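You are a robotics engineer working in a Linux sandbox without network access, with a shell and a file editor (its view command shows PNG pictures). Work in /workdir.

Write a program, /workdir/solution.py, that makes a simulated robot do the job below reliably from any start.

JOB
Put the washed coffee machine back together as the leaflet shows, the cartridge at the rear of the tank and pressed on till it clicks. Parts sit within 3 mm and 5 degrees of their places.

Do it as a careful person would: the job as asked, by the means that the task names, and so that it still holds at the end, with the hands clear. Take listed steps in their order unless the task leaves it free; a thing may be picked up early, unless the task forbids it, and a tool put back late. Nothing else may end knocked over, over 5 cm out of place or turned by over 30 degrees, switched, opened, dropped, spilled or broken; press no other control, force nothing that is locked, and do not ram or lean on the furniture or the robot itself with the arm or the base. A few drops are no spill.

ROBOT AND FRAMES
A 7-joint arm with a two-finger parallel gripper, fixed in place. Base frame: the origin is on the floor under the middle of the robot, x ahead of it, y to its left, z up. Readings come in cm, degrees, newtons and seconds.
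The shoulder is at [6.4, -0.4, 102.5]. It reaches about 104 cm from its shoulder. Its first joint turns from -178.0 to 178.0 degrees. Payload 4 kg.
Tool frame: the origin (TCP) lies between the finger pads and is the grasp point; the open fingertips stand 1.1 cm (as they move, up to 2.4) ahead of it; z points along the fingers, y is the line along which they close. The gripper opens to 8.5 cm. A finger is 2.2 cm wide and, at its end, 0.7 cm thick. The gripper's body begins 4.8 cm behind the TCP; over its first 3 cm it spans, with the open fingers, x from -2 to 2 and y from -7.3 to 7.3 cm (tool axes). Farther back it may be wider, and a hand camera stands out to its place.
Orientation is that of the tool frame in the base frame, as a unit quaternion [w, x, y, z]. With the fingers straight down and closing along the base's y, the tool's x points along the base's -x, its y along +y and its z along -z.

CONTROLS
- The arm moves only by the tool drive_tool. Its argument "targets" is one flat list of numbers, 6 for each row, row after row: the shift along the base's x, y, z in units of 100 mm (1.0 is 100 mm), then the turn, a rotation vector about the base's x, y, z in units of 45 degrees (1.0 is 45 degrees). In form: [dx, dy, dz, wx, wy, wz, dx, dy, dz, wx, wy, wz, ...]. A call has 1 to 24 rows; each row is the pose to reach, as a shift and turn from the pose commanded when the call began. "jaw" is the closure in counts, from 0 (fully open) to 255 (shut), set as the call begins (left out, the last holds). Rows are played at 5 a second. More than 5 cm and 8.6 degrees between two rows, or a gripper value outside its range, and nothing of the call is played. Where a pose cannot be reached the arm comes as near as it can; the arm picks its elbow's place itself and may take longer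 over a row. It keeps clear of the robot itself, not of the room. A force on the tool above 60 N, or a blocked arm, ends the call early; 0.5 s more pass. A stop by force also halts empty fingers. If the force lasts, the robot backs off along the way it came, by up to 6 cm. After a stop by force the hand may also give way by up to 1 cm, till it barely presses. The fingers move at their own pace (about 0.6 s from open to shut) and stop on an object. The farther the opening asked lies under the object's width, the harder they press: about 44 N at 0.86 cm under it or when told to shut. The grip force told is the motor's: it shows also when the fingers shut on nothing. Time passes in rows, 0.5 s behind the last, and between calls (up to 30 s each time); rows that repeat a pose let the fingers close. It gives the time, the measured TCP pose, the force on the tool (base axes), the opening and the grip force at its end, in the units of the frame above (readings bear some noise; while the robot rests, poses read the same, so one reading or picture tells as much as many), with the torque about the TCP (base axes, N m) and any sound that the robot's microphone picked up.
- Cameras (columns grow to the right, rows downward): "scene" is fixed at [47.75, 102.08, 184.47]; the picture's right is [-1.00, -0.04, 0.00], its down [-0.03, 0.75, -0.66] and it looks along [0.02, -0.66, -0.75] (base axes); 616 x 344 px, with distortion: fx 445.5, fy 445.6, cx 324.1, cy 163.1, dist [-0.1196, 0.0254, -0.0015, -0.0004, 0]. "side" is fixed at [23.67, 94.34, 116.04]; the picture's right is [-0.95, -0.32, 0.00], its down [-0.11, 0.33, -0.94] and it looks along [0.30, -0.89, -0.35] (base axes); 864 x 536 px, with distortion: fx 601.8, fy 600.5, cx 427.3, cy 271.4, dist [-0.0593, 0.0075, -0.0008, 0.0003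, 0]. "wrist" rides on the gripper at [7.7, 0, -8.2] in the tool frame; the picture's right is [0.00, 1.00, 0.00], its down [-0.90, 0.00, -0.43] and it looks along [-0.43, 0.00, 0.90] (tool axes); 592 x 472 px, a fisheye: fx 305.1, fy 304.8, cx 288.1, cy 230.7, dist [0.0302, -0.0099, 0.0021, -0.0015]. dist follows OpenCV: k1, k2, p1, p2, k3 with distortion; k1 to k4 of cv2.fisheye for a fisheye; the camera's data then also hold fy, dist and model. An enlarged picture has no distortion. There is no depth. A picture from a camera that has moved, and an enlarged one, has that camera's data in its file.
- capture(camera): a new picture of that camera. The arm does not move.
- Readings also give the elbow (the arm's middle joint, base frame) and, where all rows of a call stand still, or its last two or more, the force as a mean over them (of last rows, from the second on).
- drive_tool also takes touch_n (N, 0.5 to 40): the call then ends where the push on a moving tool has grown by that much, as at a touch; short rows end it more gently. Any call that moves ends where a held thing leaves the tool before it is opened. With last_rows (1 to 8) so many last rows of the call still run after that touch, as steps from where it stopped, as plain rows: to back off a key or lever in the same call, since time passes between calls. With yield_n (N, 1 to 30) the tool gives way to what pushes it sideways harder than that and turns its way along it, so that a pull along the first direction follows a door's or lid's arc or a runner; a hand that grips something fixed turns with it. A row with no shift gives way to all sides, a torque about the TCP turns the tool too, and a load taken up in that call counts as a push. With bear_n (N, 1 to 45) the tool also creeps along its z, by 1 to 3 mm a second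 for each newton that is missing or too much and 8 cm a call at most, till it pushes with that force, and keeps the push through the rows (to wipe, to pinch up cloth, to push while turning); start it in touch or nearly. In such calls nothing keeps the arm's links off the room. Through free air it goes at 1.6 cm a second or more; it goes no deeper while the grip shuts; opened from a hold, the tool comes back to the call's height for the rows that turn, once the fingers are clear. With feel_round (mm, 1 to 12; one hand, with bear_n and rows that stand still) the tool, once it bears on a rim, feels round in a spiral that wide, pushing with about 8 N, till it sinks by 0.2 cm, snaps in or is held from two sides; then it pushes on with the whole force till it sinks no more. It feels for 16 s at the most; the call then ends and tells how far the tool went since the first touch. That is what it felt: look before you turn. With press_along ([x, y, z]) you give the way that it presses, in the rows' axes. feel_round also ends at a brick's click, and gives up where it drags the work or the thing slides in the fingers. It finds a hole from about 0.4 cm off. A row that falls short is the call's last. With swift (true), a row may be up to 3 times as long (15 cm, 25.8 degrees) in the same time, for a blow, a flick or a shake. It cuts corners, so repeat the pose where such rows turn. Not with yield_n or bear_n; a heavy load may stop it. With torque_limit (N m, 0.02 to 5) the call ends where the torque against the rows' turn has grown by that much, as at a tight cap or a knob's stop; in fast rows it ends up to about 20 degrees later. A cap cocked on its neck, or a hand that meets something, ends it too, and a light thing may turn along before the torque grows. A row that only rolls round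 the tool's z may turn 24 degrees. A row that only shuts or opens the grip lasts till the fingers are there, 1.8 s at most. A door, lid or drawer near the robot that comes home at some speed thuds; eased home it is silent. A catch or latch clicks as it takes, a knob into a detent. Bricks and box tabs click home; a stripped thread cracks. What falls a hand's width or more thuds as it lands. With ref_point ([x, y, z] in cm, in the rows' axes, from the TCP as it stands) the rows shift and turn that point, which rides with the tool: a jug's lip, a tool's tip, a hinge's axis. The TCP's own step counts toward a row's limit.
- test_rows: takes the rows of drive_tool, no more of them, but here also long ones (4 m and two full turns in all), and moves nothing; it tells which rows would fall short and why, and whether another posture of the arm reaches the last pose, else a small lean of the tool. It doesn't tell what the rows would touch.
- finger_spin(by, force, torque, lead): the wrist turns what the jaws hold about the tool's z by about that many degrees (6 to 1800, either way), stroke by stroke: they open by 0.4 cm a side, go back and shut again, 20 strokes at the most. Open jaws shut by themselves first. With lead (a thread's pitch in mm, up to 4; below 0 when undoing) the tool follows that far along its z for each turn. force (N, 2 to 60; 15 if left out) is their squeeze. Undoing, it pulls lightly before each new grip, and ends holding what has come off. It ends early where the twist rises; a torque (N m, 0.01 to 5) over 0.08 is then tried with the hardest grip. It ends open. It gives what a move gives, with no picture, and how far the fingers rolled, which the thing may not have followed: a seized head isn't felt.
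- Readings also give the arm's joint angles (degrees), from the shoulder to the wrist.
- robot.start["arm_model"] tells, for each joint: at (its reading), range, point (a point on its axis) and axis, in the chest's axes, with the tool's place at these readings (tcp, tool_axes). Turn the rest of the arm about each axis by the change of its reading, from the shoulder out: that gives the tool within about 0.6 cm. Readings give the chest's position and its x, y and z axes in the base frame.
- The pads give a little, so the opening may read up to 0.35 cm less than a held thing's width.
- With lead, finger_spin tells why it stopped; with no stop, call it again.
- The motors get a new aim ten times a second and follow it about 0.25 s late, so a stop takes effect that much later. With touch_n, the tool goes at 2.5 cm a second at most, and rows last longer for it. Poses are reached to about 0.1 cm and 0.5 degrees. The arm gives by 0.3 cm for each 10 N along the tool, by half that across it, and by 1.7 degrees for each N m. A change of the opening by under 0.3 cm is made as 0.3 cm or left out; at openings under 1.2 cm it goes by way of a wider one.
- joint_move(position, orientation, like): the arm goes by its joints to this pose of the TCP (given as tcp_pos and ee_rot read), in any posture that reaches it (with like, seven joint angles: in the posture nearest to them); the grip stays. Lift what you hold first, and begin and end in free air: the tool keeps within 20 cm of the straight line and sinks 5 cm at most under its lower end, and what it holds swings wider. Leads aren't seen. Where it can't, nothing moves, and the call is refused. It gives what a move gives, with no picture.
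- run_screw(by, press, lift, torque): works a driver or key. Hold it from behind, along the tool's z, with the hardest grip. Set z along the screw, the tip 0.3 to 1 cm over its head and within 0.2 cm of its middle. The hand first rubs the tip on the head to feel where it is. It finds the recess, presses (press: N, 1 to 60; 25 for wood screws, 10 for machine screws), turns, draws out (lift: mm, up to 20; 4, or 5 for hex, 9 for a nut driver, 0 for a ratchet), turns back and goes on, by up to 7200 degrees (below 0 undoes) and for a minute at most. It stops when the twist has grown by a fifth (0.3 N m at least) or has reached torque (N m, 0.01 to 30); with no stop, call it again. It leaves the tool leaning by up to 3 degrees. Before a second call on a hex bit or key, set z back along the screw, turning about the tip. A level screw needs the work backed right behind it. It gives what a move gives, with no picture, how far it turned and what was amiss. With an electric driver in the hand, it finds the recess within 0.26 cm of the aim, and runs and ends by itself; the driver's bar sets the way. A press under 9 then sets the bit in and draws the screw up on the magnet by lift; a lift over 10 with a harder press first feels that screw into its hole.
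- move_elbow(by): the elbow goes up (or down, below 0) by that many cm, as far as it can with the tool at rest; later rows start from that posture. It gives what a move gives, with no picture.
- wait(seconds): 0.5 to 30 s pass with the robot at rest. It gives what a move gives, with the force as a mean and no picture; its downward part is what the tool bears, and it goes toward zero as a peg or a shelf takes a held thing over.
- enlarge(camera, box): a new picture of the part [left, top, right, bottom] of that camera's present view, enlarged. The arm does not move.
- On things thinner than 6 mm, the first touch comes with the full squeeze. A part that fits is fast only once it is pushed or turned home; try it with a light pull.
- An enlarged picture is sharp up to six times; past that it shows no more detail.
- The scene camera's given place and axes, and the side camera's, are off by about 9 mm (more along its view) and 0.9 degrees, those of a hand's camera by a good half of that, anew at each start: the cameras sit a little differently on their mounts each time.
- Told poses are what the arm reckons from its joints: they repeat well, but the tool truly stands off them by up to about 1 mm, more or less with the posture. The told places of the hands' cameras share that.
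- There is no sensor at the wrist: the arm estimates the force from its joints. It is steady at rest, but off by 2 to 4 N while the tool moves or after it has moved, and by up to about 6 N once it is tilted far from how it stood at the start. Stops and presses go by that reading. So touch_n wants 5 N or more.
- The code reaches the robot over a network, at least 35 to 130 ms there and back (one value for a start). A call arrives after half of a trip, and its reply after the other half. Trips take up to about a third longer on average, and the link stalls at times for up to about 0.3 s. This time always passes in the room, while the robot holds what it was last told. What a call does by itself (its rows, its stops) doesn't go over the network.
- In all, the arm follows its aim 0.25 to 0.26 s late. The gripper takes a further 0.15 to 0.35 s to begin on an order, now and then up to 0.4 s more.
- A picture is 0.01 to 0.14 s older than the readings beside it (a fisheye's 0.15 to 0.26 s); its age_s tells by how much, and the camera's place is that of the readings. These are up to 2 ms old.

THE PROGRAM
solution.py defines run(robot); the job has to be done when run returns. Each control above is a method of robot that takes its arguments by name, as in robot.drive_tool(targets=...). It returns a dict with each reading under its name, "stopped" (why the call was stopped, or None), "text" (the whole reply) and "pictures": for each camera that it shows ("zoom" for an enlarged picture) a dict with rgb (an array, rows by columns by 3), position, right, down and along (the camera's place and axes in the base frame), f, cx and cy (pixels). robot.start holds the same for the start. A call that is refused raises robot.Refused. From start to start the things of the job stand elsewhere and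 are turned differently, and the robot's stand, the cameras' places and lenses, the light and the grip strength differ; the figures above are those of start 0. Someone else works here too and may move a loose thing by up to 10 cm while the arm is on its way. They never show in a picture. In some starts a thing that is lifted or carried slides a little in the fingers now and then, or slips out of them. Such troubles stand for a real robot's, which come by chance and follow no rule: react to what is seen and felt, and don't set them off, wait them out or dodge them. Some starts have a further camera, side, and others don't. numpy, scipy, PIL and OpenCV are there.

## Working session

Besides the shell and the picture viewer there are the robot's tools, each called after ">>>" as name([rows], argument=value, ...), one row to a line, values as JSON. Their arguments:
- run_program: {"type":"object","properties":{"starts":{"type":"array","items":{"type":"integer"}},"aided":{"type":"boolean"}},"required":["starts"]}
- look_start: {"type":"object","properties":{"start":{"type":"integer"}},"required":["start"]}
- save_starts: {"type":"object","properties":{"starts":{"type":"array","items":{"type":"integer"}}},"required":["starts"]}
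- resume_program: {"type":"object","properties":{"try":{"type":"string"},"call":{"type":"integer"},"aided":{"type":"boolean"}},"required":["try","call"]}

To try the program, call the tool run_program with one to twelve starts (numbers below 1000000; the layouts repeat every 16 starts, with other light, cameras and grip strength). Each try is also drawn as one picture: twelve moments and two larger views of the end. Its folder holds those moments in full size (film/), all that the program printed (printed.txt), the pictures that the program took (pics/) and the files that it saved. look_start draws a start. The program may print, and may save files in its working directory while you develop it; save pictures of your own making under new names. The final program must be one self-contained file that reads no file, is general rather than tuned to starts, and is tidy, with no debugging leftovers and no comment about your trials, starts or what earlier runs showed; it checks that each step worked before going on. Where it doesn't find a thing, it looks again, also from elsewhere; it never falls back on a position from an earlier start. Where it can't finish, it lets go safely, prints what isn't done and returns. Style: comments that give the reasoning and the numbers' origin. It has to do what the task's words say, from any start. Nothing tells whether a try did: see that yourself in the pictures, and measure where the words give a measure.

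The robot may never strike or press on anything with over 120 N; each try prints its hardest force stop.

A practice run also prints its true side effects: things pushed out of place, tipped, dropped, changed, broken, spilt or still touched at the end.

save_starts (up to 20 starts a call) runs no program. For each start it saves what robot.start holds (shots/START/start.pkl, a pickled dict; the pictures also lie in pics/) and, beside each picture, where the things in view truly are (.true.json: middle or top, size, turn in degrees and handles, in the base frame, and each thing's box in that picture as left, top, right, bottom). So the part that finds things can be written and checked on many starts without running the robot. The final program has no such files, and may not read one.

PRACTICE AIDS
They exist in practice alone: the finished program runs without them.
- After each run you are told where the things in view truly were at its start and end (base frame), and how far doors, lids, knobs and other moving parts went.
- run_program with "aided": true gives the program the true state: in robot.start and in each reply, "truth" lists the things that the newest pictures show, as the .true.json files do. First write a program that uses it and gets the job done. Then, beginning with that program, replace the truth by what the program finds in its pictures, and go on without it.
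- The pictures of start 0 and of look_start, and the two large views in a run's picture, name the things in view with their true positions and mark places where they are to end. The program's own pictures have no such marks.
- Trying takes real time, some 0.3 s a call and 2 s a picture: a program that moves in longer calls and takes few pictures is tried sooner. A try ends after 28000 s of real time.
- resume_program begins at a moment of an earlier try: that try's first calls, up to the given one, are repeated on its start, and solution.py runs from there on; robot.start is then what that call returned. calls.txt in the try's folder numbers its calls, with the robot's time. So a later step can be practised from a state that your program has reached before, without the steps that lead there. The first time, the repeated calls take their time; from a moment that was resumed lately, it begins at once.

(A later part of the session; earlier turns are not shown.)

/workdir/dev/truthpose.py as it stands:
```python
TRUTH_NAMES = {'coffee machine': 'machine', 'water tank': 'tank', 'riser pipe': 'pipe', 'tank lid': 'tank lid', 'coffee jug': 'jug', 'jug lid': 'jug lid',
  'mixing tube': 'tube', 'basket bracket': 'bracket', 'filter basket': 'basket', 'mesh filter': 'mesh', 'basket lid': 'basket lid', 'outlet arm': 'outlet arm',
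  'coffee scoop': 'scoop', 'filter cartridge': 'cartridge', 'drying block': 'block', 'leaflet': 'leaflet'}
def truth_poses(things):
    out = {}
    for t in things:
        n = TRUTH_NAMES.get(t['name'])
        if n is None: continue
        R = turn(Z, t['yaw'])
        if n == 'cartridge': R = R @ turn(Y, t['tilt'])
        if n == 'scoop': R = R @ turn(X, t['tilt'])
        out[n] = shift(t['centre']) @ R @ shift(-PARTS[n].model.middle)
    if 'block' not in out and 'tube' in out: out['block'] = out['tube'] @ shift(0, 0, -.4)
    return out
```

```bash
cd /workdir && wc -l src/*.py && ls
```

```text
   246 src/a_geometry.py
   231 src/b_parts.py
   411 src/c_vision.py
   209 src/d_arm.py
   139 src/e_scene.py
   199 src/f_plan.py
   343 src/g_look.py
   366 src/h_job.py
  2144 total
base.py
build.py
dev
dump.py
dv
explore1.py
explore2.py
explore3.py
explore4.py
explore5.py
lg
mont.py
pics
runs
shots
solution.py
src
start0
tmp
```

```bash
cd /workdir && cat src/h_job.py
```

```text
from g_look import *


# ----------------------------------------------------------------------------------------
# The job.
# ----------------------------------------------------------------------------------------
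# The force reading is off by up to 4 N in motion, so a touch counts from this much (N) on.
TOUCH = 7.0
# Steps of a quarter centimetre (cm a row): the arm runs on by one and a quarter after a touch, 10 N.
CREEP = 0.25
# A part waits this far (cm) over the rim of its seat while the camera lines it up.
HOVER = 1.2
# The job allows 0.3 cm and 5 degrees; this leaves room for the camera's error.
WITHIN = (0.23, 3.7)


class Job(Lookout):
    def __init__(self, robot):
        super().__init__(robot)
        self.surveyed = self.reviewed = self.clicked = False
        # For each part in the machine that has been checked: whether it sits well.
        self.checked = {}
        # How often each part has missed its seat, and how often it has been set right there.
        self.misses, self.mends = dict.fromkeys(ORDER, 0), dict.fromkeys(ORDER, 0)

    # ------------------------------------------------------------------ seats
    def in_machine(self, name):
        return self.scene.bases.get(name) == 'machine'

    def seat(self, name):
        """Where a part is to go: its place in the machine, moved as its carrier stands off its own."""
        poses, part = self.scene.poses, PARTS[name]
        pose = poses['machine'] @ part.seat
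        if not self.in_machine(part.carrier):
            return pose
        carrier = PARTS[part.carrier]
        entry = apply(part.seat, part.rim * Z)
        origin = apply(poses[part.carrier] @ inv(carrier.seat), entry) if carrier.turns else apply(
            poses[part.carrier], (0, 0, entry[2] - carrier.seat[2, 3]))
        towards = poses[part.carrier if carrier.turns else 'machine'][:3, 0]
        if name == 'outlet arm':
            towards = apply(poses['basket lid'], 3.7 * Z) - origin
        return shift(*origin[:2], pose[2, 3]) @ turn(Z, heading(towards))

    def station_pose(self, name, station):
        if station.base == 'block':
            return self.scene.poses['block'] @ inv(station.planner.block) @ station.pose
        return self.seat(name) if station.base else station.pose

    def settle(self, name, views):
        """Measures where a seated part stands, within the play that its seat leaves it."""
        part = PARTS[name]
        seat = self.scene.poses['machine'] @ self.holders[name]['machine']
        far, lean, spin = part.play
        guess = refine(views, Guess([(part.model, seat)], [far, far, 0, lean, lean, spin * bool(part.turns)], seat),
                       self.others(name), 0.3)
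        moved = inv(seat) @ guess.pose
        if guess.support > SURE and np.all(np.abs(np.r_[moved[:3, 3], rotvec(moved)]) < 2 * guess.give + 0.1):
            self.scene.poses[name] = guess.pose
            return guess.support
        return 0

    # ------------------------------------------------------------------ the part in the hand
    def refit_held(self, view):
        """Corrects how the part sits in the hand. The pads centre it between them; it can only
        slide along them and swing about the line along which they close. The camera sees a slide
        towards itself poorly, so the part is taken to have stayed unless it clearly hasn't."""
        (model, pose), pads = self.in_hand()[0], self.arm.pose @ shift(0, 0, fingertip(self.arm.opening) - 0.6)
        others = self.scene.bodies()
        best = Guess([(model, pose)], [0.03, 0.03, 0.03, 0.3, 0.5, 0.4], pads)
        fit([view], [best], others, 0.1)
        for drop, swing in itertools.product((0, 0.6), (0, -8, 8, -18, 18)):
            start = shift(0, 0, -drop) @ pads @ turn(Y, swing) @ inv(pads) @ pose
            guess = Guess([(model, start)], [0.2, 0.04, 0.2, 1, 3, 1.5], pads)
            fit([view], [guess], others, 0.35)
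            if guess.support > best.support + 0.04:
                best = guess
            if best.support > 0.65:
                break
        if best.support > 0.35:
            self.grip = inv(best.pose) @ self.arm.pose
        return best.support

    # ------------------------------------------------------------------ taking
    def grasp(self, name):
        """Shuts the fingers on a part; returns the station that it is at."""
        arm, scene, model = self.arm, self.scene, PARTS[name].model
        station, pose, tool, width, grip = Planner(arm, scene, name).next_step(self.seat(name))
        aim = inv(scene.poses[name]) @ tool
        try:
            self.travel(tool @ shift(0, 0, -station.approach), opened(width, station.gap), [name, 'machine'])
        except Trouble:
            scene.failed.append(tool)
            raise
        # It is looked at twice more on the way in, as it may be moved at any time.
        for back in (2.5, 0):
            middle = apply(scene.poses[name], model.middle)
            if self.refit(name, [self.view(middle, model.reach + 1.5)], 0.5) > 1.0:
                raise Trouble(f'the {name} has been moved')
            goal = scene.poses[name] @ aim
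            beside = goal @ shift(0, 0, (inv(goal) @ arm.pose)[2, 3])
            rows = [*paced(line(arm.pose, beside, 2), 0.4), *paced(line(beside, goal @ shift(0, 0, -back), 2), 0.45)]
            arm.play(rows + rows[-1:], touch_n=TOUCH)
            short = -(inv(goal) @ arm.pose)[2, 3] - back
            if short > 0.3:
                arm.glide(goal @ shift(0, 0, -station.approach))
                raise self.bump(tool, f'the fingers met something {short:.1f} cm short of the {name}')
        arm.open_to(max(width - 1.2, 0))
        if not -0.45 < arm.opening - width < 0.35 or arm.opening < 0.08:
            felt = arm.opening
            self.let_go(width, station)
            self.lose(name)
            scene.failed.append(tool)
            raise Trouble(f'the fingers shut to {felt:.1f} cm on the {name}, not to {width:.1f}')
        # The pads centre the part between them, but along them it stays where it was seen.
        miss = inv(goal) @ arm.pose
        self.grip, self.width = grip @ shift(miss[:3, 3] * [1, 0, 1]) @ turn(Y, rotvec(miss)[1]), arm.opening
        return station

    def take(self, name):
        arm, scene, model = self.arm, self.scene, PARTS[name].model
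        if PARTS[name].mark and name not in self.ends_told and name not in scene.bases:
            self.tell_ends(name)
        station = self.grasp(name)
        if station.base == 'block':
            self.holders[name]['block'] = inv(scene.poses['block']) @ scene.poses[name]
        scene.remove(name)
        self.held, start = name, arm.pose
        # The heaviest part weighs a few newtons; a pull far over that means that it is caught.
        arm.glide(shift(0, 0, station.depth + HOVER) @ start, 1.0, **({'touch_n': 20} if station.base else {}))
        self.feel_held()
        if arm.stopped:
            arm.glide(start, 0.5, touch_n=BUMP)
            self.lost[name] = apply(self.in_hand()[0][1], model.middle)
            self.let_go(self.width, station)
            raise self.bump(start, f'the {name} is caught')
        self.refit_held(self.view(apply(self.in_hand()[0][1], model.middle), model.reach + 1))

    def let_go(self, width, station):
        """Opens the fingers and draws them back along their length."""
        self.arm.open_to(opened(width, station.gap) + 0.1)
        self.held = None
        self.arm.glide(self.arm.pose @ shift(0, 0, -station.approach), 1.0)

    # ------------------------------------------------------------------ putting
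    def put(self, name, to_seat):
        """Brings the held part to its seat, or to the next place on its way there."""
        arm, scene, width = self.arm, self.scene, self.width
        station, pose, tool, _, _ = Planner(arm, scene, name, (self.grip, width)).next_step(self.seat(name), to_seat)
        fall = (pose - station.pose)[2, 3]
        likeness, roll = inv(station.pose) @ shift(0, 0, -fall) @ pose, inv(pose @ self.grip) @ tool

        def tool_at(height):
            return shift(0, 0, height) @ self.station_pose(name, station) @ likeness @ self.grip @ roll

        hover = station.depth + HOVER
        if station.base:
            self.holders[name][station.base] = inv(scene.poses[station.base]) @ station.pose @ likeness
        try:
            self.travel(tool_at(hover), watch=[station.base or 'machine'])
        except Trouble:
            scene.failed.append(tool)
            raise
        for _ in range(3):
            self.line_up(name, station)
            miss = inv(tool_at(hover)) @ arm.pose
            far, angle = np.linalg.norm(miss[:3, 3]), np.linalg.norm(rotvec(miss))
            if far > 2 or angle > 12:
                raise Trouble(f'the {name} is {far:.1f} cm and {angle:.0f} degrees off its line')
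            arm.glide(tool_at(hover), 0.5)
            if far < 0.3 and angle < 1.5:
                break
        clicks, pressed_on = arm.clicks, name == 'cartridge' and station.base == 'machine'
        left = self.lower(name, station, tool_at, fall)
        if left or (pressed_on and not self.press(clicks)):
            self.misses[name] += 1
            arm.glide(tool_at(hover), 1.0, touch_n=20)
            message = f'the {name} stops {left:.1f} cm short' if left else "the cartridge doesn't click"
            raise Trouble(message) if station.base else self.bump(tool, message)
        self.held, scene.poses[name] = None, self.station_pose(name, station) @ likeness
        if station.base:
            self.holders[name][station.base] = inv(scene.poses[station.base]) @ scene.poses[name]
            scene.bases[name] = station.base
        if pressed_on:
            self.straighten()
        self.let_go(width, station)

    def line_up(self, name, station):
        """Measures the part in the hand and what it is to go into, in one picture."""
        model, pose = self.in_hand()[0]
        entry = apply(self.station_pose(name, station), station.depth * Z)
        view = self.view((entry + apply(pose, model.middle)) / 2, max(model.reach + 2, 7))
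        if self.refit_held(view) < 0.35 and station.base:
            self.misses[name] += 1
            raise Trouble(f"the {name} isn't seen where it was in the hand")
        if station.base:
            self.refit(station.base, [view], 0.35)
        if station.base == 'machine':
            for guide in (PARTS[name].carrier, {'tank lid': 'pipe', 'outlet arm': 'basket lid'}.get(name)):
                if self.in_machine(guide):
                    self.settle(guide, [view])

    def lower(self, name, station, tool_at, fall):
        """Lowers the part by feel, and feels round where it stops on a rim. Returns how far short
        it stays, 0 if it is home."""
        arm, part = self.arm, PARTS[name]
        lead, aside = np.zeros(3), np.zeros(3)
        if name == 'tank lid' and station.base == 'machine':
            # The pipe may lean by half a centimetre; the lid's hole fetches it and sets it upright.
            lead[:2] = (apply(self.scene.poses['pipe'], 11.7 * Z) - self.seat(name)[:3, 3])[:2]
        if fall > 1 and self.misses[name]:
            # Feeling round would take the hand deeper than there is room, so each new try aims a little aside.
            aside = 0.2 * radial(137.5 * self.misses[name])
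        end = fall or -0.7
        heights = np.r_[np.arange((arm.pose - tool_at(0))[2, 3], end, -CREEP), end, end]
        arm.play([shift(aside + lead * np.clip((height - 1.0) / 0.8, 0, 1)) @ tool_at(height) for height in heights],
                 touch_n=TOUCH)
        # Home and stuck are told apart half way up the rim; the cartridge has its last 0.8 cm pressed.
        slack = 0.3 if fall else min(part.rim / 2, 0.7) if station.base == 'machine' else 1.0
        slack += 0.8 * (name == 'cartridge' and station.base == 'machine')
        for reach in (4, 7, None):
            self.feel_held()
            left = (arm.pose - tool_at(fall))[2, 3]
            if left < slack:
                return 0
            if reach is None or fall > 1 or not station.base:
                return left
            arm.bear(9, feel_round=reach)

    def press(self, clicks):
        """Presses the cartridge on, step by step up to the 45 N of the hardest push fit, till it
        clicks. Half way it feels round, as it may stand on the spigot's edge."""
        arm, top = self.arm, self.arm.pose[2, 3]
        for force in (12, 17, 22, 27, 33, 39, 45):
            # Sinking by twice the spigot's height, the hand can only be sliding down the handle.
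            if arm.clicks > clicks or top - arm.pose[2, 3] > 1.7:
                break
            arm.bear(force, **({'feel_round': 4} if force == 33 else {}))
        arm.bear(5)
        self.clicked = arm.clicks > clicks
        return self.clicked

    def straighten(self):
        """The cartridge rocks on its spigot and stays as it is left, so its top is moved over its foot."""
        for _ in range(4):
            self.settle('cartridge', [self.view(apply(self.scene.poses['cartridge'], 7.5 * Z), 3.5)])
            lean = 8.7 * self.scene.poses['cartridge'][:3, 2] * [1, 1, 0]
            if np.linalg.norm(lean) < 0.15:
                break
            self.arm.glide(shift(-lean) @ self.arm.pose, 0.3, touch_n=BUMP)
            self.scene.poses['cartridge'] = self.seat('cartridge')

    # ------------------------------------------------------------------ checking
    def measure(self, name, views):
        """Fits a part in the machine both as seated and as lying anyhow; keeps the better pose.
        Returns its support and whether it is in its place."""
        part, scene = PARTS[name], self.scene
        support = self.settle(name, views)
        free = refine(views, self.guess(name), self.others(name), 0.5)
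        if free.support > max(support + 0.06, SEEN):
            support, scene.poses[name] = free.support, free.pose
        far, angle = min((offset(part.model, scene.poses[name], self.seat(name) @ likeness, part.turns)
                          for likeness in part.likenesses()), key=lambda off: off[1])
        # The pipe and the scoop lean in their sockets, which moves their middles by 0.2 cm.
        return support, far < WITHIN[0] + 0.2 * (name in ('pipe', 'scoop')) and angle < WITHIN[1]

    def sits(self, name):
        """Whether a part sits well: by a look from where the hand is or, in doubt, from all round."""
        model, pose = self.scene.bodies([name])[0]
        support, placed_well = self.measure(name, [self.view(apply(pose, model.middle), model.reach + 2)])
        if support < GOOD or not placed_well:
            views = self.look_round(apply(pose, model.middle + model.half * Z), 26, model.reach + 4, 3)
            self.refit('machine', views)
            support, placed_well = self.measure(name, views)
        if support < SEEN:
            self.lose(name)
            raise Trouble(f'the {name} is not in its seat')
        return placed_well and (name != 'cartridge' or self.clicked)

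    def review(self):
        """Looks the machine over from three sides, for parts that have come out of place."""
        views = self.look_round(apply(self.scene.poses['machine'], 13 * Z), 34, 17, 3)
        self.refit('machine', views)
        for name in filter(self.in_machine, ORDER):
            body = self.scene.bodies([name])[0]
            # A part that is mostly covered by now can't be judged again.
            if sum(len(view.edges(body, self.others(name))['points']) for view in views) > 150:
                support, self.checked[name] = self.measure(name, views)
                if support < SEEN:
                    self.lose(name)
        self.bumped = False

    # ------------------------------------------------------------------ the steps
    def step(self):
        """Does the next thing that is to be done; tells whether there was one."""
        if not self.surveyed:
            self.survey()
            self.surveyed = True
        self.find_lost()
        self.checked = {name: well for name, well in self.checked.items() if self.in_machine(name)}
        name = next((name for name in ORDER if name not in self.checked), None)
        if self.checked and (self.bumped or not (name or self.reviewed)):
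            self.review()
            self.reviewed = not name
        elif self.held:
            # After two misses the part is set down and taken again, for a grip that is known exactly.
            again = self.misses[self.held] % 3 == 2
            self.misses[self.held] += again
            self.put(self.held, to_seat=self.held == name and not again)
        elif name is None:
            return False
        elif not self.in_machine(name):
            self.take(name)
        elif (well := self.sits(name)) or self.mends[name] >= 2:
            self.checked[name] = well
        else:
            self.mends[name] += 1
            print(f"The {name} doesn't sit well and is set right.")
            if name == 'cartridge' and self.clicked:
                station = self.grasp(name)
                self.straighten()
                self.let_go(self.width, station)
            else:
                self.take(name)
        return True

    def work(self):
        """Takes step after step. Each part is allowed eight troubles, and thirty steps in all."""
        troubles, steps = collections.Counter(), collections.Counter()
        while True:
            stage = len(self.checked)
            steps[stage] += 1
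            if steps[stage] > 30 or troubles[stage] > 8:
                raise Trouble('trying again is of no use')
            try:
                if not self.step():
                    return
            except Missing:
                raise
            except Trouble as trouble:
                print(f'Trying again: {trouble}.')
                troubles[stage] += 1

    def stand_down(self):
        """Sets down what is in the hand and lifts the hand clear."""
        arm = self.arm
        with contextlib.suppress(Trouble):
            if self.held:
                self.put(self.held, to_seat=False)
        with contextlib.suppress(Trouble):
            if self.held:
                # With no better place to be reached, it goes on whatever is under it.
                arm.glide(shift(0, 0, self.scene.height - arm.pose[2, 3]) @ arm.pose, 2 * CREEP, touch_n=TOUCH)
                arm.open_to(opened(self.width))
            arm.play(paced(arm.rise(arm.pose, 12)), touch_n=BUMP)


def run(robot):
    job = Job(robot)
    try:
        job.work()
    except Trouble as trouble:
        print(f'Stopping: {trouble}.')
        job.stand_down()
    open_steps = [name for name in ORDER if not job.checked.get(name)]
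    print(f'Not done: {", ".join(open_steps)}.' if open_steps else 'The coffee machine is together again.')
```

```bash
cd /workdir && ./dv && python3 dev/mock.py 1 2>&1 | tail -8
```

```text
2262 lines
[116] Trying again: there is no free way for the arm.
[117] Trying again: there is no free way for the arm.
[479] The coffee machine is together again.
[479] 
[479] calls 479 time 755.7 cpu 58
1 calls 331 pics 148 sim 756 real 56
```

```bash
cd /workdir && cat src/g_look.py src/f_plan.py
```

```text
from f_plan import *


# ----------------------------------------------------------------------------------------
# Looking about.
# ----------------------------------------------------------------------------------------
# A thing that is there shows its colour on half its surface or more.
COLOURED = 0.4
# A push that has grown by this much (N) on the way down means that something is in the way.
BUMP = 12.0


def upright(model, pose):
    """A level frame under a body's middle, to turn it about."""
    return shift(*apply(pose, model.middle)[:2], apply(pose, model.points)[:, 2].min())


def offset(model, a, b, turns=1):
    """How far apart two poses of a model are: its middle (cm) and its turn (degrees)."""
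    angle = np.linalg.norm(rotvec(a @ inv(b))) if turns else angle_between(a[:3, 2], b[:3, 2])
    return np.linalg.norm(apply(a, model.middle) - apply(b, model.middle)), angle


class Lookout:
    """Carries the hand about, and keeps the scene true to what the wrist camera shows."""

    def __init__(self, robot):
        self.arm = Arm(robot)
        pictures = robot.start['pictures']
        self.scene = Scene(find_table([pictures['scene'], pictures['wrist']], self.arm.pose[:3, 3]))
        self.camera = Camera(robot, self.arm.pose, self.scene.table)
        # The part in the hand, the tool's pose in its frame, and the width it is held by.
        self.held, self.grip, self.width = None, None, None
        # Things that have to be looked for, each with the point where it was last.
        self.lost = {}
        # For each part, its poses in the frames of the holders that it may have slipped into.
        self.holders = {name: {} for name in PARTS}
        # The parts whose ends have been told apart, and whether the hand has met something.
        self.ends_told, self.bumped = set(), False

    # ------------------------------------------------------------------ getting about
    def balls(self, opening=None):
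        balls = hand_balls(round(opening or self.arm.opening, 1))
        if self.held:
            points = apply(inv(self.grip), PARTS[self.held].model.surface(200)[0])
            balls = np.concatenate([balls, np.column_stack([points, np.full(len(points), 0.1)])])
        return balls

    def in_hand(self):
        return [(PARTS[self.held].model, self.arm.pose @ inv(self.grip))] if self.held else []

    def feel_held(self):
        """Notices by the fingers' opening that the part has slipped out."""
        if self.held and self.arm.opening < max(self.width - 0.6, 0.08):
            (model, pose), name = self.in_hand()[0], self.held
            self.held, self.lost[name] = None, apply(pose, model.middle)
            raise Trouble(f'the {name} has slipped out of the fingers')

    def travel(self, goal, opening=None, watch=()):
        """Goes up, over and, by feel, down to a pose. Before it goes down it sets the fingers and
        checks that the things in `watch` are still in their places."""
        arm, may_rise = self.arm, True
        # The arm picks its elbow's place as it rises, so the swing is worked out again up there.
        for rises_left in range(4, -1, -1):
            way = route(arm, self.scene, goal, self.balls(), self.balls(opening), may_rise and rises_left)
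            if way is None:
                self.scene.failed.append(goal)
                arm.glide(shift(0, 0, 2) @ arm.pose if self.held else arm.pose @ shift(0, 0, -2), touch_n=BUMP)
                raise Trouble('there is no free way for the arm')
            up, angles, down = way
            may_rise = arm.play(paced(up)) if len(up) > 1 else arm.swing(angles, down[0])
            self.feel_held()
            if arm.stopped or not (may_rise or len(up) > 1):
                raise self.bump(goal, f'the arm was stopped on its way: {arm.stopped or "out of reach"}')
            if len(up) == 1:
                break
        if opening:
            arm.open_to(opening)
        if watch:
            self.confirm(watch)
        if not arm.play([*paced(down), goal] if len(down) > 1 else [goal], touch_n=BUMP):
            self.feel_held()
            arm.glide(shift(0, 0, 2) @ arm.pose)
            raise self.bump(goal, 'the hand met something on its way down')
        self.feel_held()

    def bump(self, goal, message):
        """The trouble of a hand that didn't get to its goal. Things near it are then in doubt."""
        self.scene.failed.append(goal)
        self.bumped = True
        for name, pose in self.scene.poses.items():
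            if name not in self.scene.bases and np.linalg.norm((pose - self.arm.pose)[:2, 3]) < 25:
                self.lose(name)
        return Trouble(message)

    def view(self, middle, radius):
        return self.camera.view(self.arm.pose, self.arm.opening, middle, radius)

    def look_from(self, target, distance, radius, cost):
        """A view of a target from the best place at that distance; `cost` rates poses and lines of sight."""
        opening = None if self.held else FULL_OPENING
        for distance in distance + np.arange(0, 25, 6):
            poses, strain, sights = viewpoints(self.arm, self.scene, self.camera, target, distance, self.balls(opening))
            around = placed(poses, self.balls(opening))
            low = np.max(self.scene.safe_height(around) - around @ [0, 0, 1, -1], -1, initial=0)
            if len(poses):
                best = np.argmin(strain + cost(poses, sights) + low)
                self.travel(poses[best], opening if self.arm.opening < 8 else None)
                return self.view(target, radius)
        raise Trouble('there is no place to look from')

    def look_down(self, target, distance, radius):
        return self.look_from(target, distance, radius, lambda poses, sights: angle_between(sights, -Z) / 20)

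    def look_round(self, target, distance, radius, count):
        """Views from sides, and with turns of the hand, that differ as much as they can."""
        views = []

        def sameness(poses, sights):
            cost = angle_between(sights, -Z) / 40
            if views:
                sides = np.min([angle_between(sights, target - view.pose[:3, 3]) for view in views], 0)
                turns = np.min([angle_between(poses[:, :3, 1], view.tool[:3, 1]) for view in views], 0)
                cost = cost - 2.5 * (np.minimum(sides / 40, 1) + np.minimum(turns / 70, 1))
            return cost

        for _ in range(count):
            views.append(self.look_from(target, distance, radius, sameness))
        return views

    def sweep(self, depth=-9):
        """Five views along the table, that far behind its middle line, and one towards its back."""
        table = self.scene.table
        start = np.sign(apply(inv(table), self.arm.pose[:3, 3])[0] or 1)
        shots = [((start * x, depth, 0), 54, 28, -Z) for x in (44, 22, 0, -22, -44)] + [((5, 15, 8), 62, 45, (0, 0.6, -0.8))]
        return [self.look_from(apply(table, target), distance, radius, lambda poses, sights: (
            angle_between(sights, table[:3, :3] @ way) / 12 + angle_between(poses[:, :3, 1], table[:3, 0]) / 40))
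            for target, distance, radius, way in shots]

    # ------------------------------------------------------------------ finding things
    def guess(self, name, pose=None, loose=1.0):
        """A thing, with what is in it, as it may have moved on the table or in its holder."""
        scene, model = self.scene, PARTS[name].model
        known = scene.poses.get(name, pose)
        pose = known if pose is None else pose
        bodies = [(model, pose)] + [(body, pose @ inv(known) @ place) for body, place in scene.bodies(scene.group(name)[1:])]
        if scene.bases.get(name) == 'block':
            return Guess(bodies, [0.2, 0.2, 0.02, 4, 4, 20 * bool(PARTS[name].turns)], shift(apply(pose, 1.4 * Z)))
        if name in scene.bases:
            return Guess(bodies, [0.3, 0.3, 0.3, 3, 3, 5 * bool(PARTS[name].turns)], upright(model, pose))
        # The scoop may lie with its bowl on the block's foot, 0.4 cm up.
        tilt = [0.25, 3, 3] if name == 'scoop' else [0, 0, 0]
        return Guess(bodies, [loose, loose, *tilt, min(8, 50 / model.reach) * loose], upright(model, pose))

    def others(self, name):
        """The bodies that may hide a thing."""
        groups = [part for thing in (name, *self.lost) for part in self.scene.group(thing)]
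        return self.scene.bodies(without=groups) + self.in_hand()

    def proof(self, views, guess, others):
        """How much speaks for a fitted guess: 0 unless a view has most of it, and its edges and
        colour are there; else the more, the more of its edges are."""
        model, pose = guess.bodies[0]
        points = apply(pose, model.surface(60)[0])
        if (guess.support < SURE or max(view.shows(points).mean() for view in views) < 0.6
                or colour_support(views, guess.bodies[0], others + guess.bodies[1:]) < COLOURED):
            return 0
        return (guess.support - SEEN) * np.sqrt(guess.count)

    def find(self, name, views, around, radius, rests):
        """Searches the views for a thing on the table, and enters it in the scene if it is there."""
        scene, part, others = self.scene, PARTS[name], self.others(name)
        model, tried, most, best = part.model, [], 0, None
        for rough in search(views, part, rests, around, radius, scene.table):
            points = apply(rough, model.surface(60)[0])
            if any(np.less(offset(model, rough, other, part.turns), (1.2, 15)).all() for other in tried) or any(
                    np.mean(body.distance(apply(inv(place), points)) < 0) > 0.2 for body, place in others):
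                continue
            # The block's ends differ only by what stands in it.
            for pose in rough @ (part.likenesses() if scene.group(name)[1:] else np.eye(4)[None]):
                guess = self.guess(name, pose)
                # A fit that is half way there is given more steps.
                for _ in range(3):
                    before = guess.support
                    fit(views, [guess], others, max(0.9, model.reach / 18))
                    if not max(0.33, before + 0.03) < guess.support < 0.7:
                        break
                proof = self.proof(views, guess, others)
                if proof > most:
                    most, best = proof, guess.pose
            tried += [rough, guess.pose]
            if len(tried) >= (8 if most else 24):
                break
        if most:
            scene.move(name, best @ inv(scene.poses.setdefault(name, best)))
            self.lost.pop(name, None)
            self.ends_told.discard(name)
        return bool(most)

    def find_in_holder(self, name, views):
        """Checks whether a part is in a place that it was taken from or was being put into."""
        scene = self.scene
        for base, place in self.holders[name].items():
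            scene.poses[name], scene.bases[name] = scene.poses[base] @ place, base
            others = self.others(name)
            guess = refine(views, self.guess(name), others, 0.5)
            if self.proof(views, guess, others):
                scene.poses[name] = guess.pose
                del self.lost[name]
                return True
            scene.remove(name)
        return False

    def tell_ends(self, name):
        """Looks at the mark of a part whose ends are much alike, and turns its pose round if need be:
        the tank's white spigot is lighter than its floor, the outlet's nozzle redder than its socket."""
        model, pose = self.scene.bodies([name])[0]
        channel, clear = {'white': (0, 0.15), 'red': (1, 0.1)}[PARTS[name].mark]
        points, face = model.surface(4000)
        marked = np.flatnonzero(model.colours[face] == PARTS[name].mark)
        points, face = points[marked], face[marked]
        flip = shift(model.middle) @ turn(Z, 180) @ shift(-model.middle)
        middle, distance, eyes = apply(pose, model.middle), 28, []

        def visible(eye, pose):
            local = apply(inv(pose), eye)
            seen = (model.normals[face] @ unit(local - points.mean(0)) > 0.2) & ~model.hides(local, points)
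            for body, place in self.others(name):
                seen &= ~body.hides(apply(inv(place), eye), apply(inv(place) @ pose, points))
            return seen

        def hidden(poses, sights):
            ways, index = np.unique(np.round(sights, 2), axis=0, return_inverse=True)
            counts = np.array([min(visible(middle - distance * way, pose @ end).sum() for end in (np.eye(4), flip))
                               for way in ways])
            again = sum(angle_between(sights, middle - eye) < 15 for eye in eyes)
            return 6 * (1 - counts / max(counts.max(), 1))[index] + 3 * again

        for _ in range(3):
            view = self.look_from(middle, distance, model.reach + 2, hidden)
            eyes.append(view.pose[:3, 3])
            self.refit(name, [view])
            tones_seen = []
            for end in (self.scene.poses[name], self.scene.poses[name] @ flip):
                spots = apply(end, points[visible(eyes[-1], end)])
                spots = spots[view.shows(spots)]
                tones_seen.append(sample(view.tone, view.pixels(spots)[None])[0, :, channel].mean() if len(spots) else np.nan)
            if abs(tones_seen[0] - tones_seen[1]) > clear:
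                self.scene.poses[name] = self.scene.poses[name] @ (flip if tones_seen[0] < tones_seen[1] else np.eye(4))
                self.ends_told.add(name)
                return
        raise Trouble(f"the ends of the {name} can't be told apart")

    def refit(self, name, views, spread=0.6):
        """Corrects a thing's pose by these views; tells how far it was off (cm)."""
        guess, before = refine(views, self.guess(name, loose=0.5), self.others(name), spread), self.scene.poses[name]
        if guess.support < SEEN:
            self.lose(name)
            raise Trouble(f'the {name} is not where it was')
        self.scene.move(name, guess.motion)
        far, angle = offset(PARTS[name].model, before, guess.pose, PARTS[name].turns)
        return far + np.radians(angle) * PARTS[name].model.reach

    def lose(self, name):
        """Marks a thing as lost, and for a part in a holder that one too."""
        scene = self.scene
        for thing in filter(None, (scene.bases.get(name), name)):
            self.lost[thing] = apply(scene.poses[thing], PARTS[thing].model.middle)

    def confirm(self, names):
        """Checks, from where the hand is, those of these things that it has well in view."""
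        for name in dict.fromkeys(self.scene.bases.get(name, name) for name in names):
            model, pose = self.scene.bodies([name])[0]
            middle = apply(pose, model.middle)
            local = apply(inv(self.arm.pose @ self.camera.on_tool), middle)
            if angle_between(local, Z) < 40 and self.refit(name, [self.view(middle, model.reach + 3)], 0.8) > 1.2:
                raise Trouble(f'the {name} has been moved')
< truncated lines 278-286 >
...name] = middle
        self.find_lost()
        close = self.calibrate()
        # The pipe and the tube dry in the block, and are looked for as one with it.
        scene.poses.update(block=np.eye(4), pipe=BLOCK_HOLES['pipe'], tube=BLOCK_HOLES['tube'])
        scene.bases.update(pipe='block', tube='block')
        for name in ['block'] + [name for name in ORDER if name not in scene.bases]:
            if not self.find(name, views, middle, 70, PARTS[name].rests[:1]):
                self.lost[name] = middle
        # All the things together, seen from near and far, give the mount more exactly still.
        names = [name for name in scene.poses if name not in (*scene.bases, *self.lost)]
        guesses = [self.guess(name, loose=0.5) for name in names]
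        fit(views + close, guesses, [], 0.25, calibrate=True)
        for name, guess in zip(names, guesses):
            scene.move(name, guess.motion)
        scene.table[2, 3] = scene.poses['machine'][2, 3]
        edges = Guess([(TABLE_TOP, scene.table)], [2, 2, 0, 0, 0, 2], scene.table)
        fit(views, [edges], scene.bodies(), 2.0)
        if edges.support > SEEN:
            scene.table[:] = edges.pose

    def calibrate(self):
        """Fits the camera's mount to five views of the machine, and returns these."""
        scene = self.scene
        for _ in range(3):
            views = self.look_round(apply(scene.poses['machine'], 8 * Z), 36, 17, 5)
            guess = Guess(scene.bodies(['machine']), [1, 1, 0, 0, 0, 3], scene.poses['machine'])
            fit(views, [guess], [], 0.8, calibrate=True)
            # Had it been moved in between, no one pose would suit nearly all of its edges.
            if guess.support > 0.7:
                scene.table[2, 3] = guess.pose[2, 3]
                scene.poses['machine'] = guess.pose
                return views
            self.camera.mount = np.eye(4)
            self.lost['machine'] = guess.pose[:3, 3]
            self.find_lost()
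        raise Trouble("the machine's pictures don't agree with each other")

    def find_lost(self):
        """Looks for each lost thing round its last place, from two sides, then all over the table."""
        scene = self.scene
        while self.lost:
            name, around = next(iter(self.lost.items()))
            if name in scene.bases:
                around, base = scene.poses[name][:3, 3], scene.bases[name]
                self.holders[name][base] = inv(scene.poses[base]) @ scene.remove(name)
            around, rests = np.r_[around[:2], scene.height], PARTS[name].rests
            views = [self.look_down(around, 38 + PARTS[name].model.reach, 16 + PARTS[name].model.reach)]
            if self.find_in_holder(name, views) or self.find(name, views, around, 14, rests):
                continue
            views = self.look_round(around, 44, 24, 2)
            if self.find_in_holder(name, views) or self.find(name, views, around, 20, rests):
                continue
            if not any(self.find(name, self.sweep(depth), scene.table[:3, 3], 70, rests) for depth in (-14, 6)):
                del self.lost[name]
                scene.remove(name)
                if name != 'leaflet':
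                    raise Missing(f'the {name} is nowhere to be seen')
from e_scene import *


# ----------------------------------------------------------------------------------------
# Choosing grips. A part has to be held in a way that suits both where it lies and where it is
# to go. Where there is none, it is set down on the way and taken again.
# ----------------------------------------------------------------------------------------
# The open fingers stand this far off each side of a part: three times the camera's usual error.
# Where room is short, as in the machine, less has to do.
GAP, TIGHT_GAP = 0.5, 0.3
# The hand comes in along its fingers from this far, where the camera sees past their tips.
APPROACH = 6.0
# How far the fingertips pass a site, how far it is off the pads' middle line, and the cost of that.
BITES = [(2.0, 0, 0), (1.3, 0, 0.1), (0.8, 0, 0.3), (0.5, 0, 0.7),
         (0.8, 0.5, 0.7), (0.8, -0.5, 0.7), (0.45, 0.6, 1.3), (0.45, -0.6, 1.3), (0.35, 0.8, 2.0), (0.35, -0.8, 2.0)]
# Setting a part down and taking it again costs as much as a poor grip.
REGRIP = 3.0


def opened(width, gap=GAP):
    return min(round(width + 2 * gap, 1), FULL_OPENING)


def hands(openings):
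    """The hand's balls for each of these openings."""
    return np.array([hand_balls(round(float(opening), 1)) for opening in openings])


@functools.lru_cache(maxsize=None)
def grips(name):
    """All the ways to hold a part: tool poses in its frame, their widths and their costs."""
    part, found = PARTS[name], []
    for site in part.sites:
        z = unit(np.cross(site.across, np.cross(-Z if abs(site.across[2]) < 0.9 else X, site.across)))
        poses, costs = zip(*[(frame(site.point, np.cross(y, z), y, z) @ turn(Y, lean)
                              @ shift(side, 0, bite - fingertip(site.width)), site.cost + cost)
                             for y in (site.across, -site.across) for lean in range(0, 360, 10)
                             for bite, side, cost in BITES])
        poses, costs = np.array(poses), np.array(costs)
        # Nothing but the pads may touch the part, neither on the way in nor while they shut.
        for opening, back in [(site.width + 0.4, 0)] + [(opened(site.width), back) for back in (0, 1.5, 3, APPROACH)]:
            balls = placed(poses @ shift(0, 0, -back), hand_balls(round(opening, 1)))
            free = gaps_to(part.model, np.eye(4), balls, 0.3).min(-1) > (0.25 if back else 0.1)
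            poses, costs = poses[free], costs[free]
        found.append((poses, np.full(len(poses), site.width), costs))
    return [np.concatenate(column) for column in zip(*found)]


class Station:
    """A place for a part, in its `base` or on the table; it comes in straight down by `depth`.
    `cost` holds what each grip (a column) costs there in each way that the hand may stand (a
    row). At first that is only the strain on the arm; `check` adds the nearness of other things."""

    def __init__(self, planner, pose, base=None, depth=0.0):
        self.planner, self.pose, self.base, self.depth = planner, pose, base, depth
        self.approach, self.gap = (APPROACH / 2, TIGHT_GAP) if base == 'machine' else (APPROACH, planner.gap)
        falls = np.arange(0, planner.part.fall + 0.1, 0.5) if base else [0]
        self.ways = [(shift(0, 0, fall) @ pose @ likeness, roll, fall)
                     for likeness in planner.part.likenesses() for roll in planner.rolls for fall in falls]
        self.seated = np.array([fall == 0 for _, _, fall in self.ways])
        tools = np.array([self.tool(way, slice(None)) for way in range(len(self.ways))])
        _, _, up = np.moveaxis(tools[..., 2, :3], -1, 0)
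        tips = tools[..., 2, 3] + up * fingertip(planner.widths) - 1.1 * np.abs(tools[..., 2, 0])
        likely = (up < 0.1) & (tips > planner.scene.height + 0.1)
        tools, arm = tools[likely], planner.arm
        self.cost = np.full(likely.shape, np.inf, np.float32)
        # An upright hand sees and feels best.
        self.cost[likely] = (np.max([arm.strain(poses) for poses in (tools, *self.ends(tools))], 0)
                             + (angle_between(tools[:, :3, 2], -Z) / 60) ** 2 + shunning(tools, planner.scene.failed))
        self.cost += np.array([[(roll / 6) ** 2 + 0.7 * fall] for _, roll, fall in self.ways])
        self.checked = ~np.isfinite(self.cost).any(0)

    def tool(self, way, grip):
        pose, roll, _ = self.ways[way]
        return pose @ self.planner.grips[grip] @ shift(0, 0, 1.5) @ turn(X, roll) @ shift(0, 0, -1.5)

    def ends(self, tools):
        """Where the hand is, clear of the station, without the part and with it."""
        return tools @ shift(0, 0, -self.approach), shift(0, 0, self.depth + 1.2) @ tools

    def check(self, chosen):
        planner = self.planner
        ways, columns = np.nonzero(np.isfinite(self.cost[:, chosen]))
        columns = chosen[columns]
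        tools = np.array([self.tool(way, grip) for way, grip in zip(ways, columns)])
        shut, wide = hands(planner.widths[columns]), hands(opened(w, self.gap) for w in planner.widths[columns])
        back, above = self.ends(tools)
        gaps = np.full(len(tools), 1.5)
        for poses, balls in ((tools, wide), (tools, shut), (tools @ shift(0, 0, -2), wide), (back, wide),
                             (shift(0, 0, self.depth / 2) @ tools, shut), (above, shut)):
            free = gaps > 0.2
            # The table is flat and its height is known well, so the hand may go nearer to it.
            gaps[free] = np.minimum(gaps[free], planner.scene.clearance(
                arm_balls(planner.arm, poses[free], balls[free]), [planner.name], 1.5, table_spare=0.6))
        self.cost[ways, columns] += np.where(gaps > 0.2, 2 * (1 - gaps / 1.5) ** 2, np.inf)
        self.checked[chosen] = True


class Planner:
    """Finds the cheapest way to get a part to its seat, from where it lies or, with `held` (the
    tool's pose in its frame, and the width), from the hand."""

    def __init__(self, arm, scene, name, held=None):
        self.arm, self.scene, self.name, self.part, self.held = arm, scene, name, PARTS[name], held
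        self.grips, self.widths, self.costs = grips(name)
        self.block = scene.poses.get('block')
        if held:
            self.grips, self.widths, self.costs = (
                np.concatenate([[own], rest]) for own, rest in zip((*held, 0), grips(name)))

    def next_step(self, seat, to_seat=True):
        """The station that the hand goes to next, the part's pose and the tool's there, and the
        grip's width. Without `to_seat` a held part is set down in any case."""
        # Rolling the hand about its x gains reach, but the part has to tip as it is taken or let go.
        for self.gap, self.rolls in ((GAP, [0]), (TIGHT_GAP, [0]), (GAP, [0, -7, 7, -14, 14])):
            start = None if self.held else self.present()
            goal = Station(self, seat, 'machine', self.part.depth)
            best = self.cheapest(start, goal, []) if to_seat else (np.inf, None)
            if best[0] > 2.5 * REGRIP:
                best = min(best, self.cheapest(start, goal, self.stopovers(), to_seat), key=lambda plan: plan[0])
            if np.isfinite(best[0]):
                self.total, self.path = best
                station, grip = self.path[0]
                way = np.where(station.seated | bool(self.held), station.cost[:, grip], np.inf).argmin()
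                return station, station.ways[way][0], station.tool(way, grip), self.widths[grip], self.grips[grip]
        raise Trouble(f'no grip gets the {self.name} to its place')

    def present(self):
        base = self.scene.bases.get(self.name)
        return Station(self, self.scene.poses[self.name], base, {'machine': self.part.depth, 'block': BLOCK_DEPTH}.get(base, 0))

    def stopovers(self):
        """Free places on the table in easy reach, and the holes in the block that suit the part."""
        scene, part = self.scene, self.part
        x, y = np.meshgrid(np.arange(-46, 47, 2.0), np.arange(-28, 15, 2.0))
        spots = apply(scene.table, np.column_stack([x.ravel(), y.ravel(), np.ones(x.size)]))
        radius = np.linalg.norm(spots[:, :2] - self.arm.shoulder[:2], axis=1)
        room = np.full(len(spots), 14.0)
        for model, pose in scene.bodies(without=[self.name]):
            room = np.minimum(room, gaps_to(model, pose, np.column_stack([spots, 0 * radius]), 14))
        merit = np.where(room > np.linalg.norm(part.model.half[:2]) + 2.5, room - np.abs(radius - 50) / 3, -np.inf)
        stations = []
        for _ in range(4):
            if not np.isfinite(merit.max()):
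                break
            spot = spots[merit.argmax()] - Z
            for rest in part.rests[:part.steady]:
                turns = part.turns if abs(rest[2, 2]) > 0.99 else 1
                if room[merit.argmax()] > np.abs(apply(rest, part.model.points)[:, :2]).max() + 2.5:
                    stations += [Station(self, shift(spot) @ turn(Z, yaw) @ rest)
                                 for yaw in (np.arange(0, 360 / turns, 45) if turns else [0])]
            merit[np.linalg.norm(spots - spot, axis=1) < 12] = -np.inf
        if self.name in BLOCK_HOLES and 'block' in scene.poses:
            stations += [Station(self, scene.poses['block'] @ BLOCK_HOLES[self.name] @ turn(Z, yaw), 'block', BLOCK_DEPTH)
                         for yaw in (range(0, 360, 30) if part.turns else [0])]
        return stations

    def cheapest(self, start, goal, stopovers, to_seat=True):
        """The cost and the (station, grip) steps of the best plan with up to two stopovers. Plans
        are made on what is known, and what they rely on is then checked, till one holds."""
        stations = [goal, *stopovers] + [start] * (not self.held)
        first = np.where(np.arange(len(self.grips)) == 0, 0, np.inf)

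        def rows(station):
            # Unchecked grips are expected to cost a little more, or all would be checked in turn.
            return np.array([station.cost.min(0), station.cost[station.seated].min(0)]) + 0.7 * ~station.checked

        put, take = table = np.stack([rows(station) for station in stations], 1)
        between = slice(1, 1 + len(stopovers))
        while True:
            # onward[n][s, g]: the cost from bringing the part to station s in grip g, with n stopovers left.
            onward = []
            left = np.r_[0, np.full(len(stopovers), np.inf)]
            for _ in range(3):
                onward.append(put[:len(left)] + self.costs + left[:, None])
                left[1:] = REGRIP + (take[between] + onward[-1].min(0)).min(1)
            if not to_seat:
                onward[-1][0] = np.inf
            path, through = [], []
            here, taking = start, (first if self.held else take[-1])
            total = np.min(taking + onward[-1].min(0))
            if not np.isfinite(total):
                return np.inf, None
            for ahead in onward[::-1]:
                costs = taking + ahead
                index, grip = np.unravel_index(costs.argmin(), costs.shape)
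                for station in filter(None, (here, stations[index])):
                    path.append((station, grip))
                    through.append(costs[index])
                here, taking = stations[index], take[index]
                if here is goal:
                    break
            if all(station.checked[grip] for station, grip in path):
                return total, path
            for (station, grip), costs in zip(path, through):
                if not station.checked[grip]:
                    order = np.argsort(costs)
                    station.check(order[~station.checked[order] & np.isfinite(costs[order])][:16])
                    table[:, stations.index(station)] = rows(station)
```

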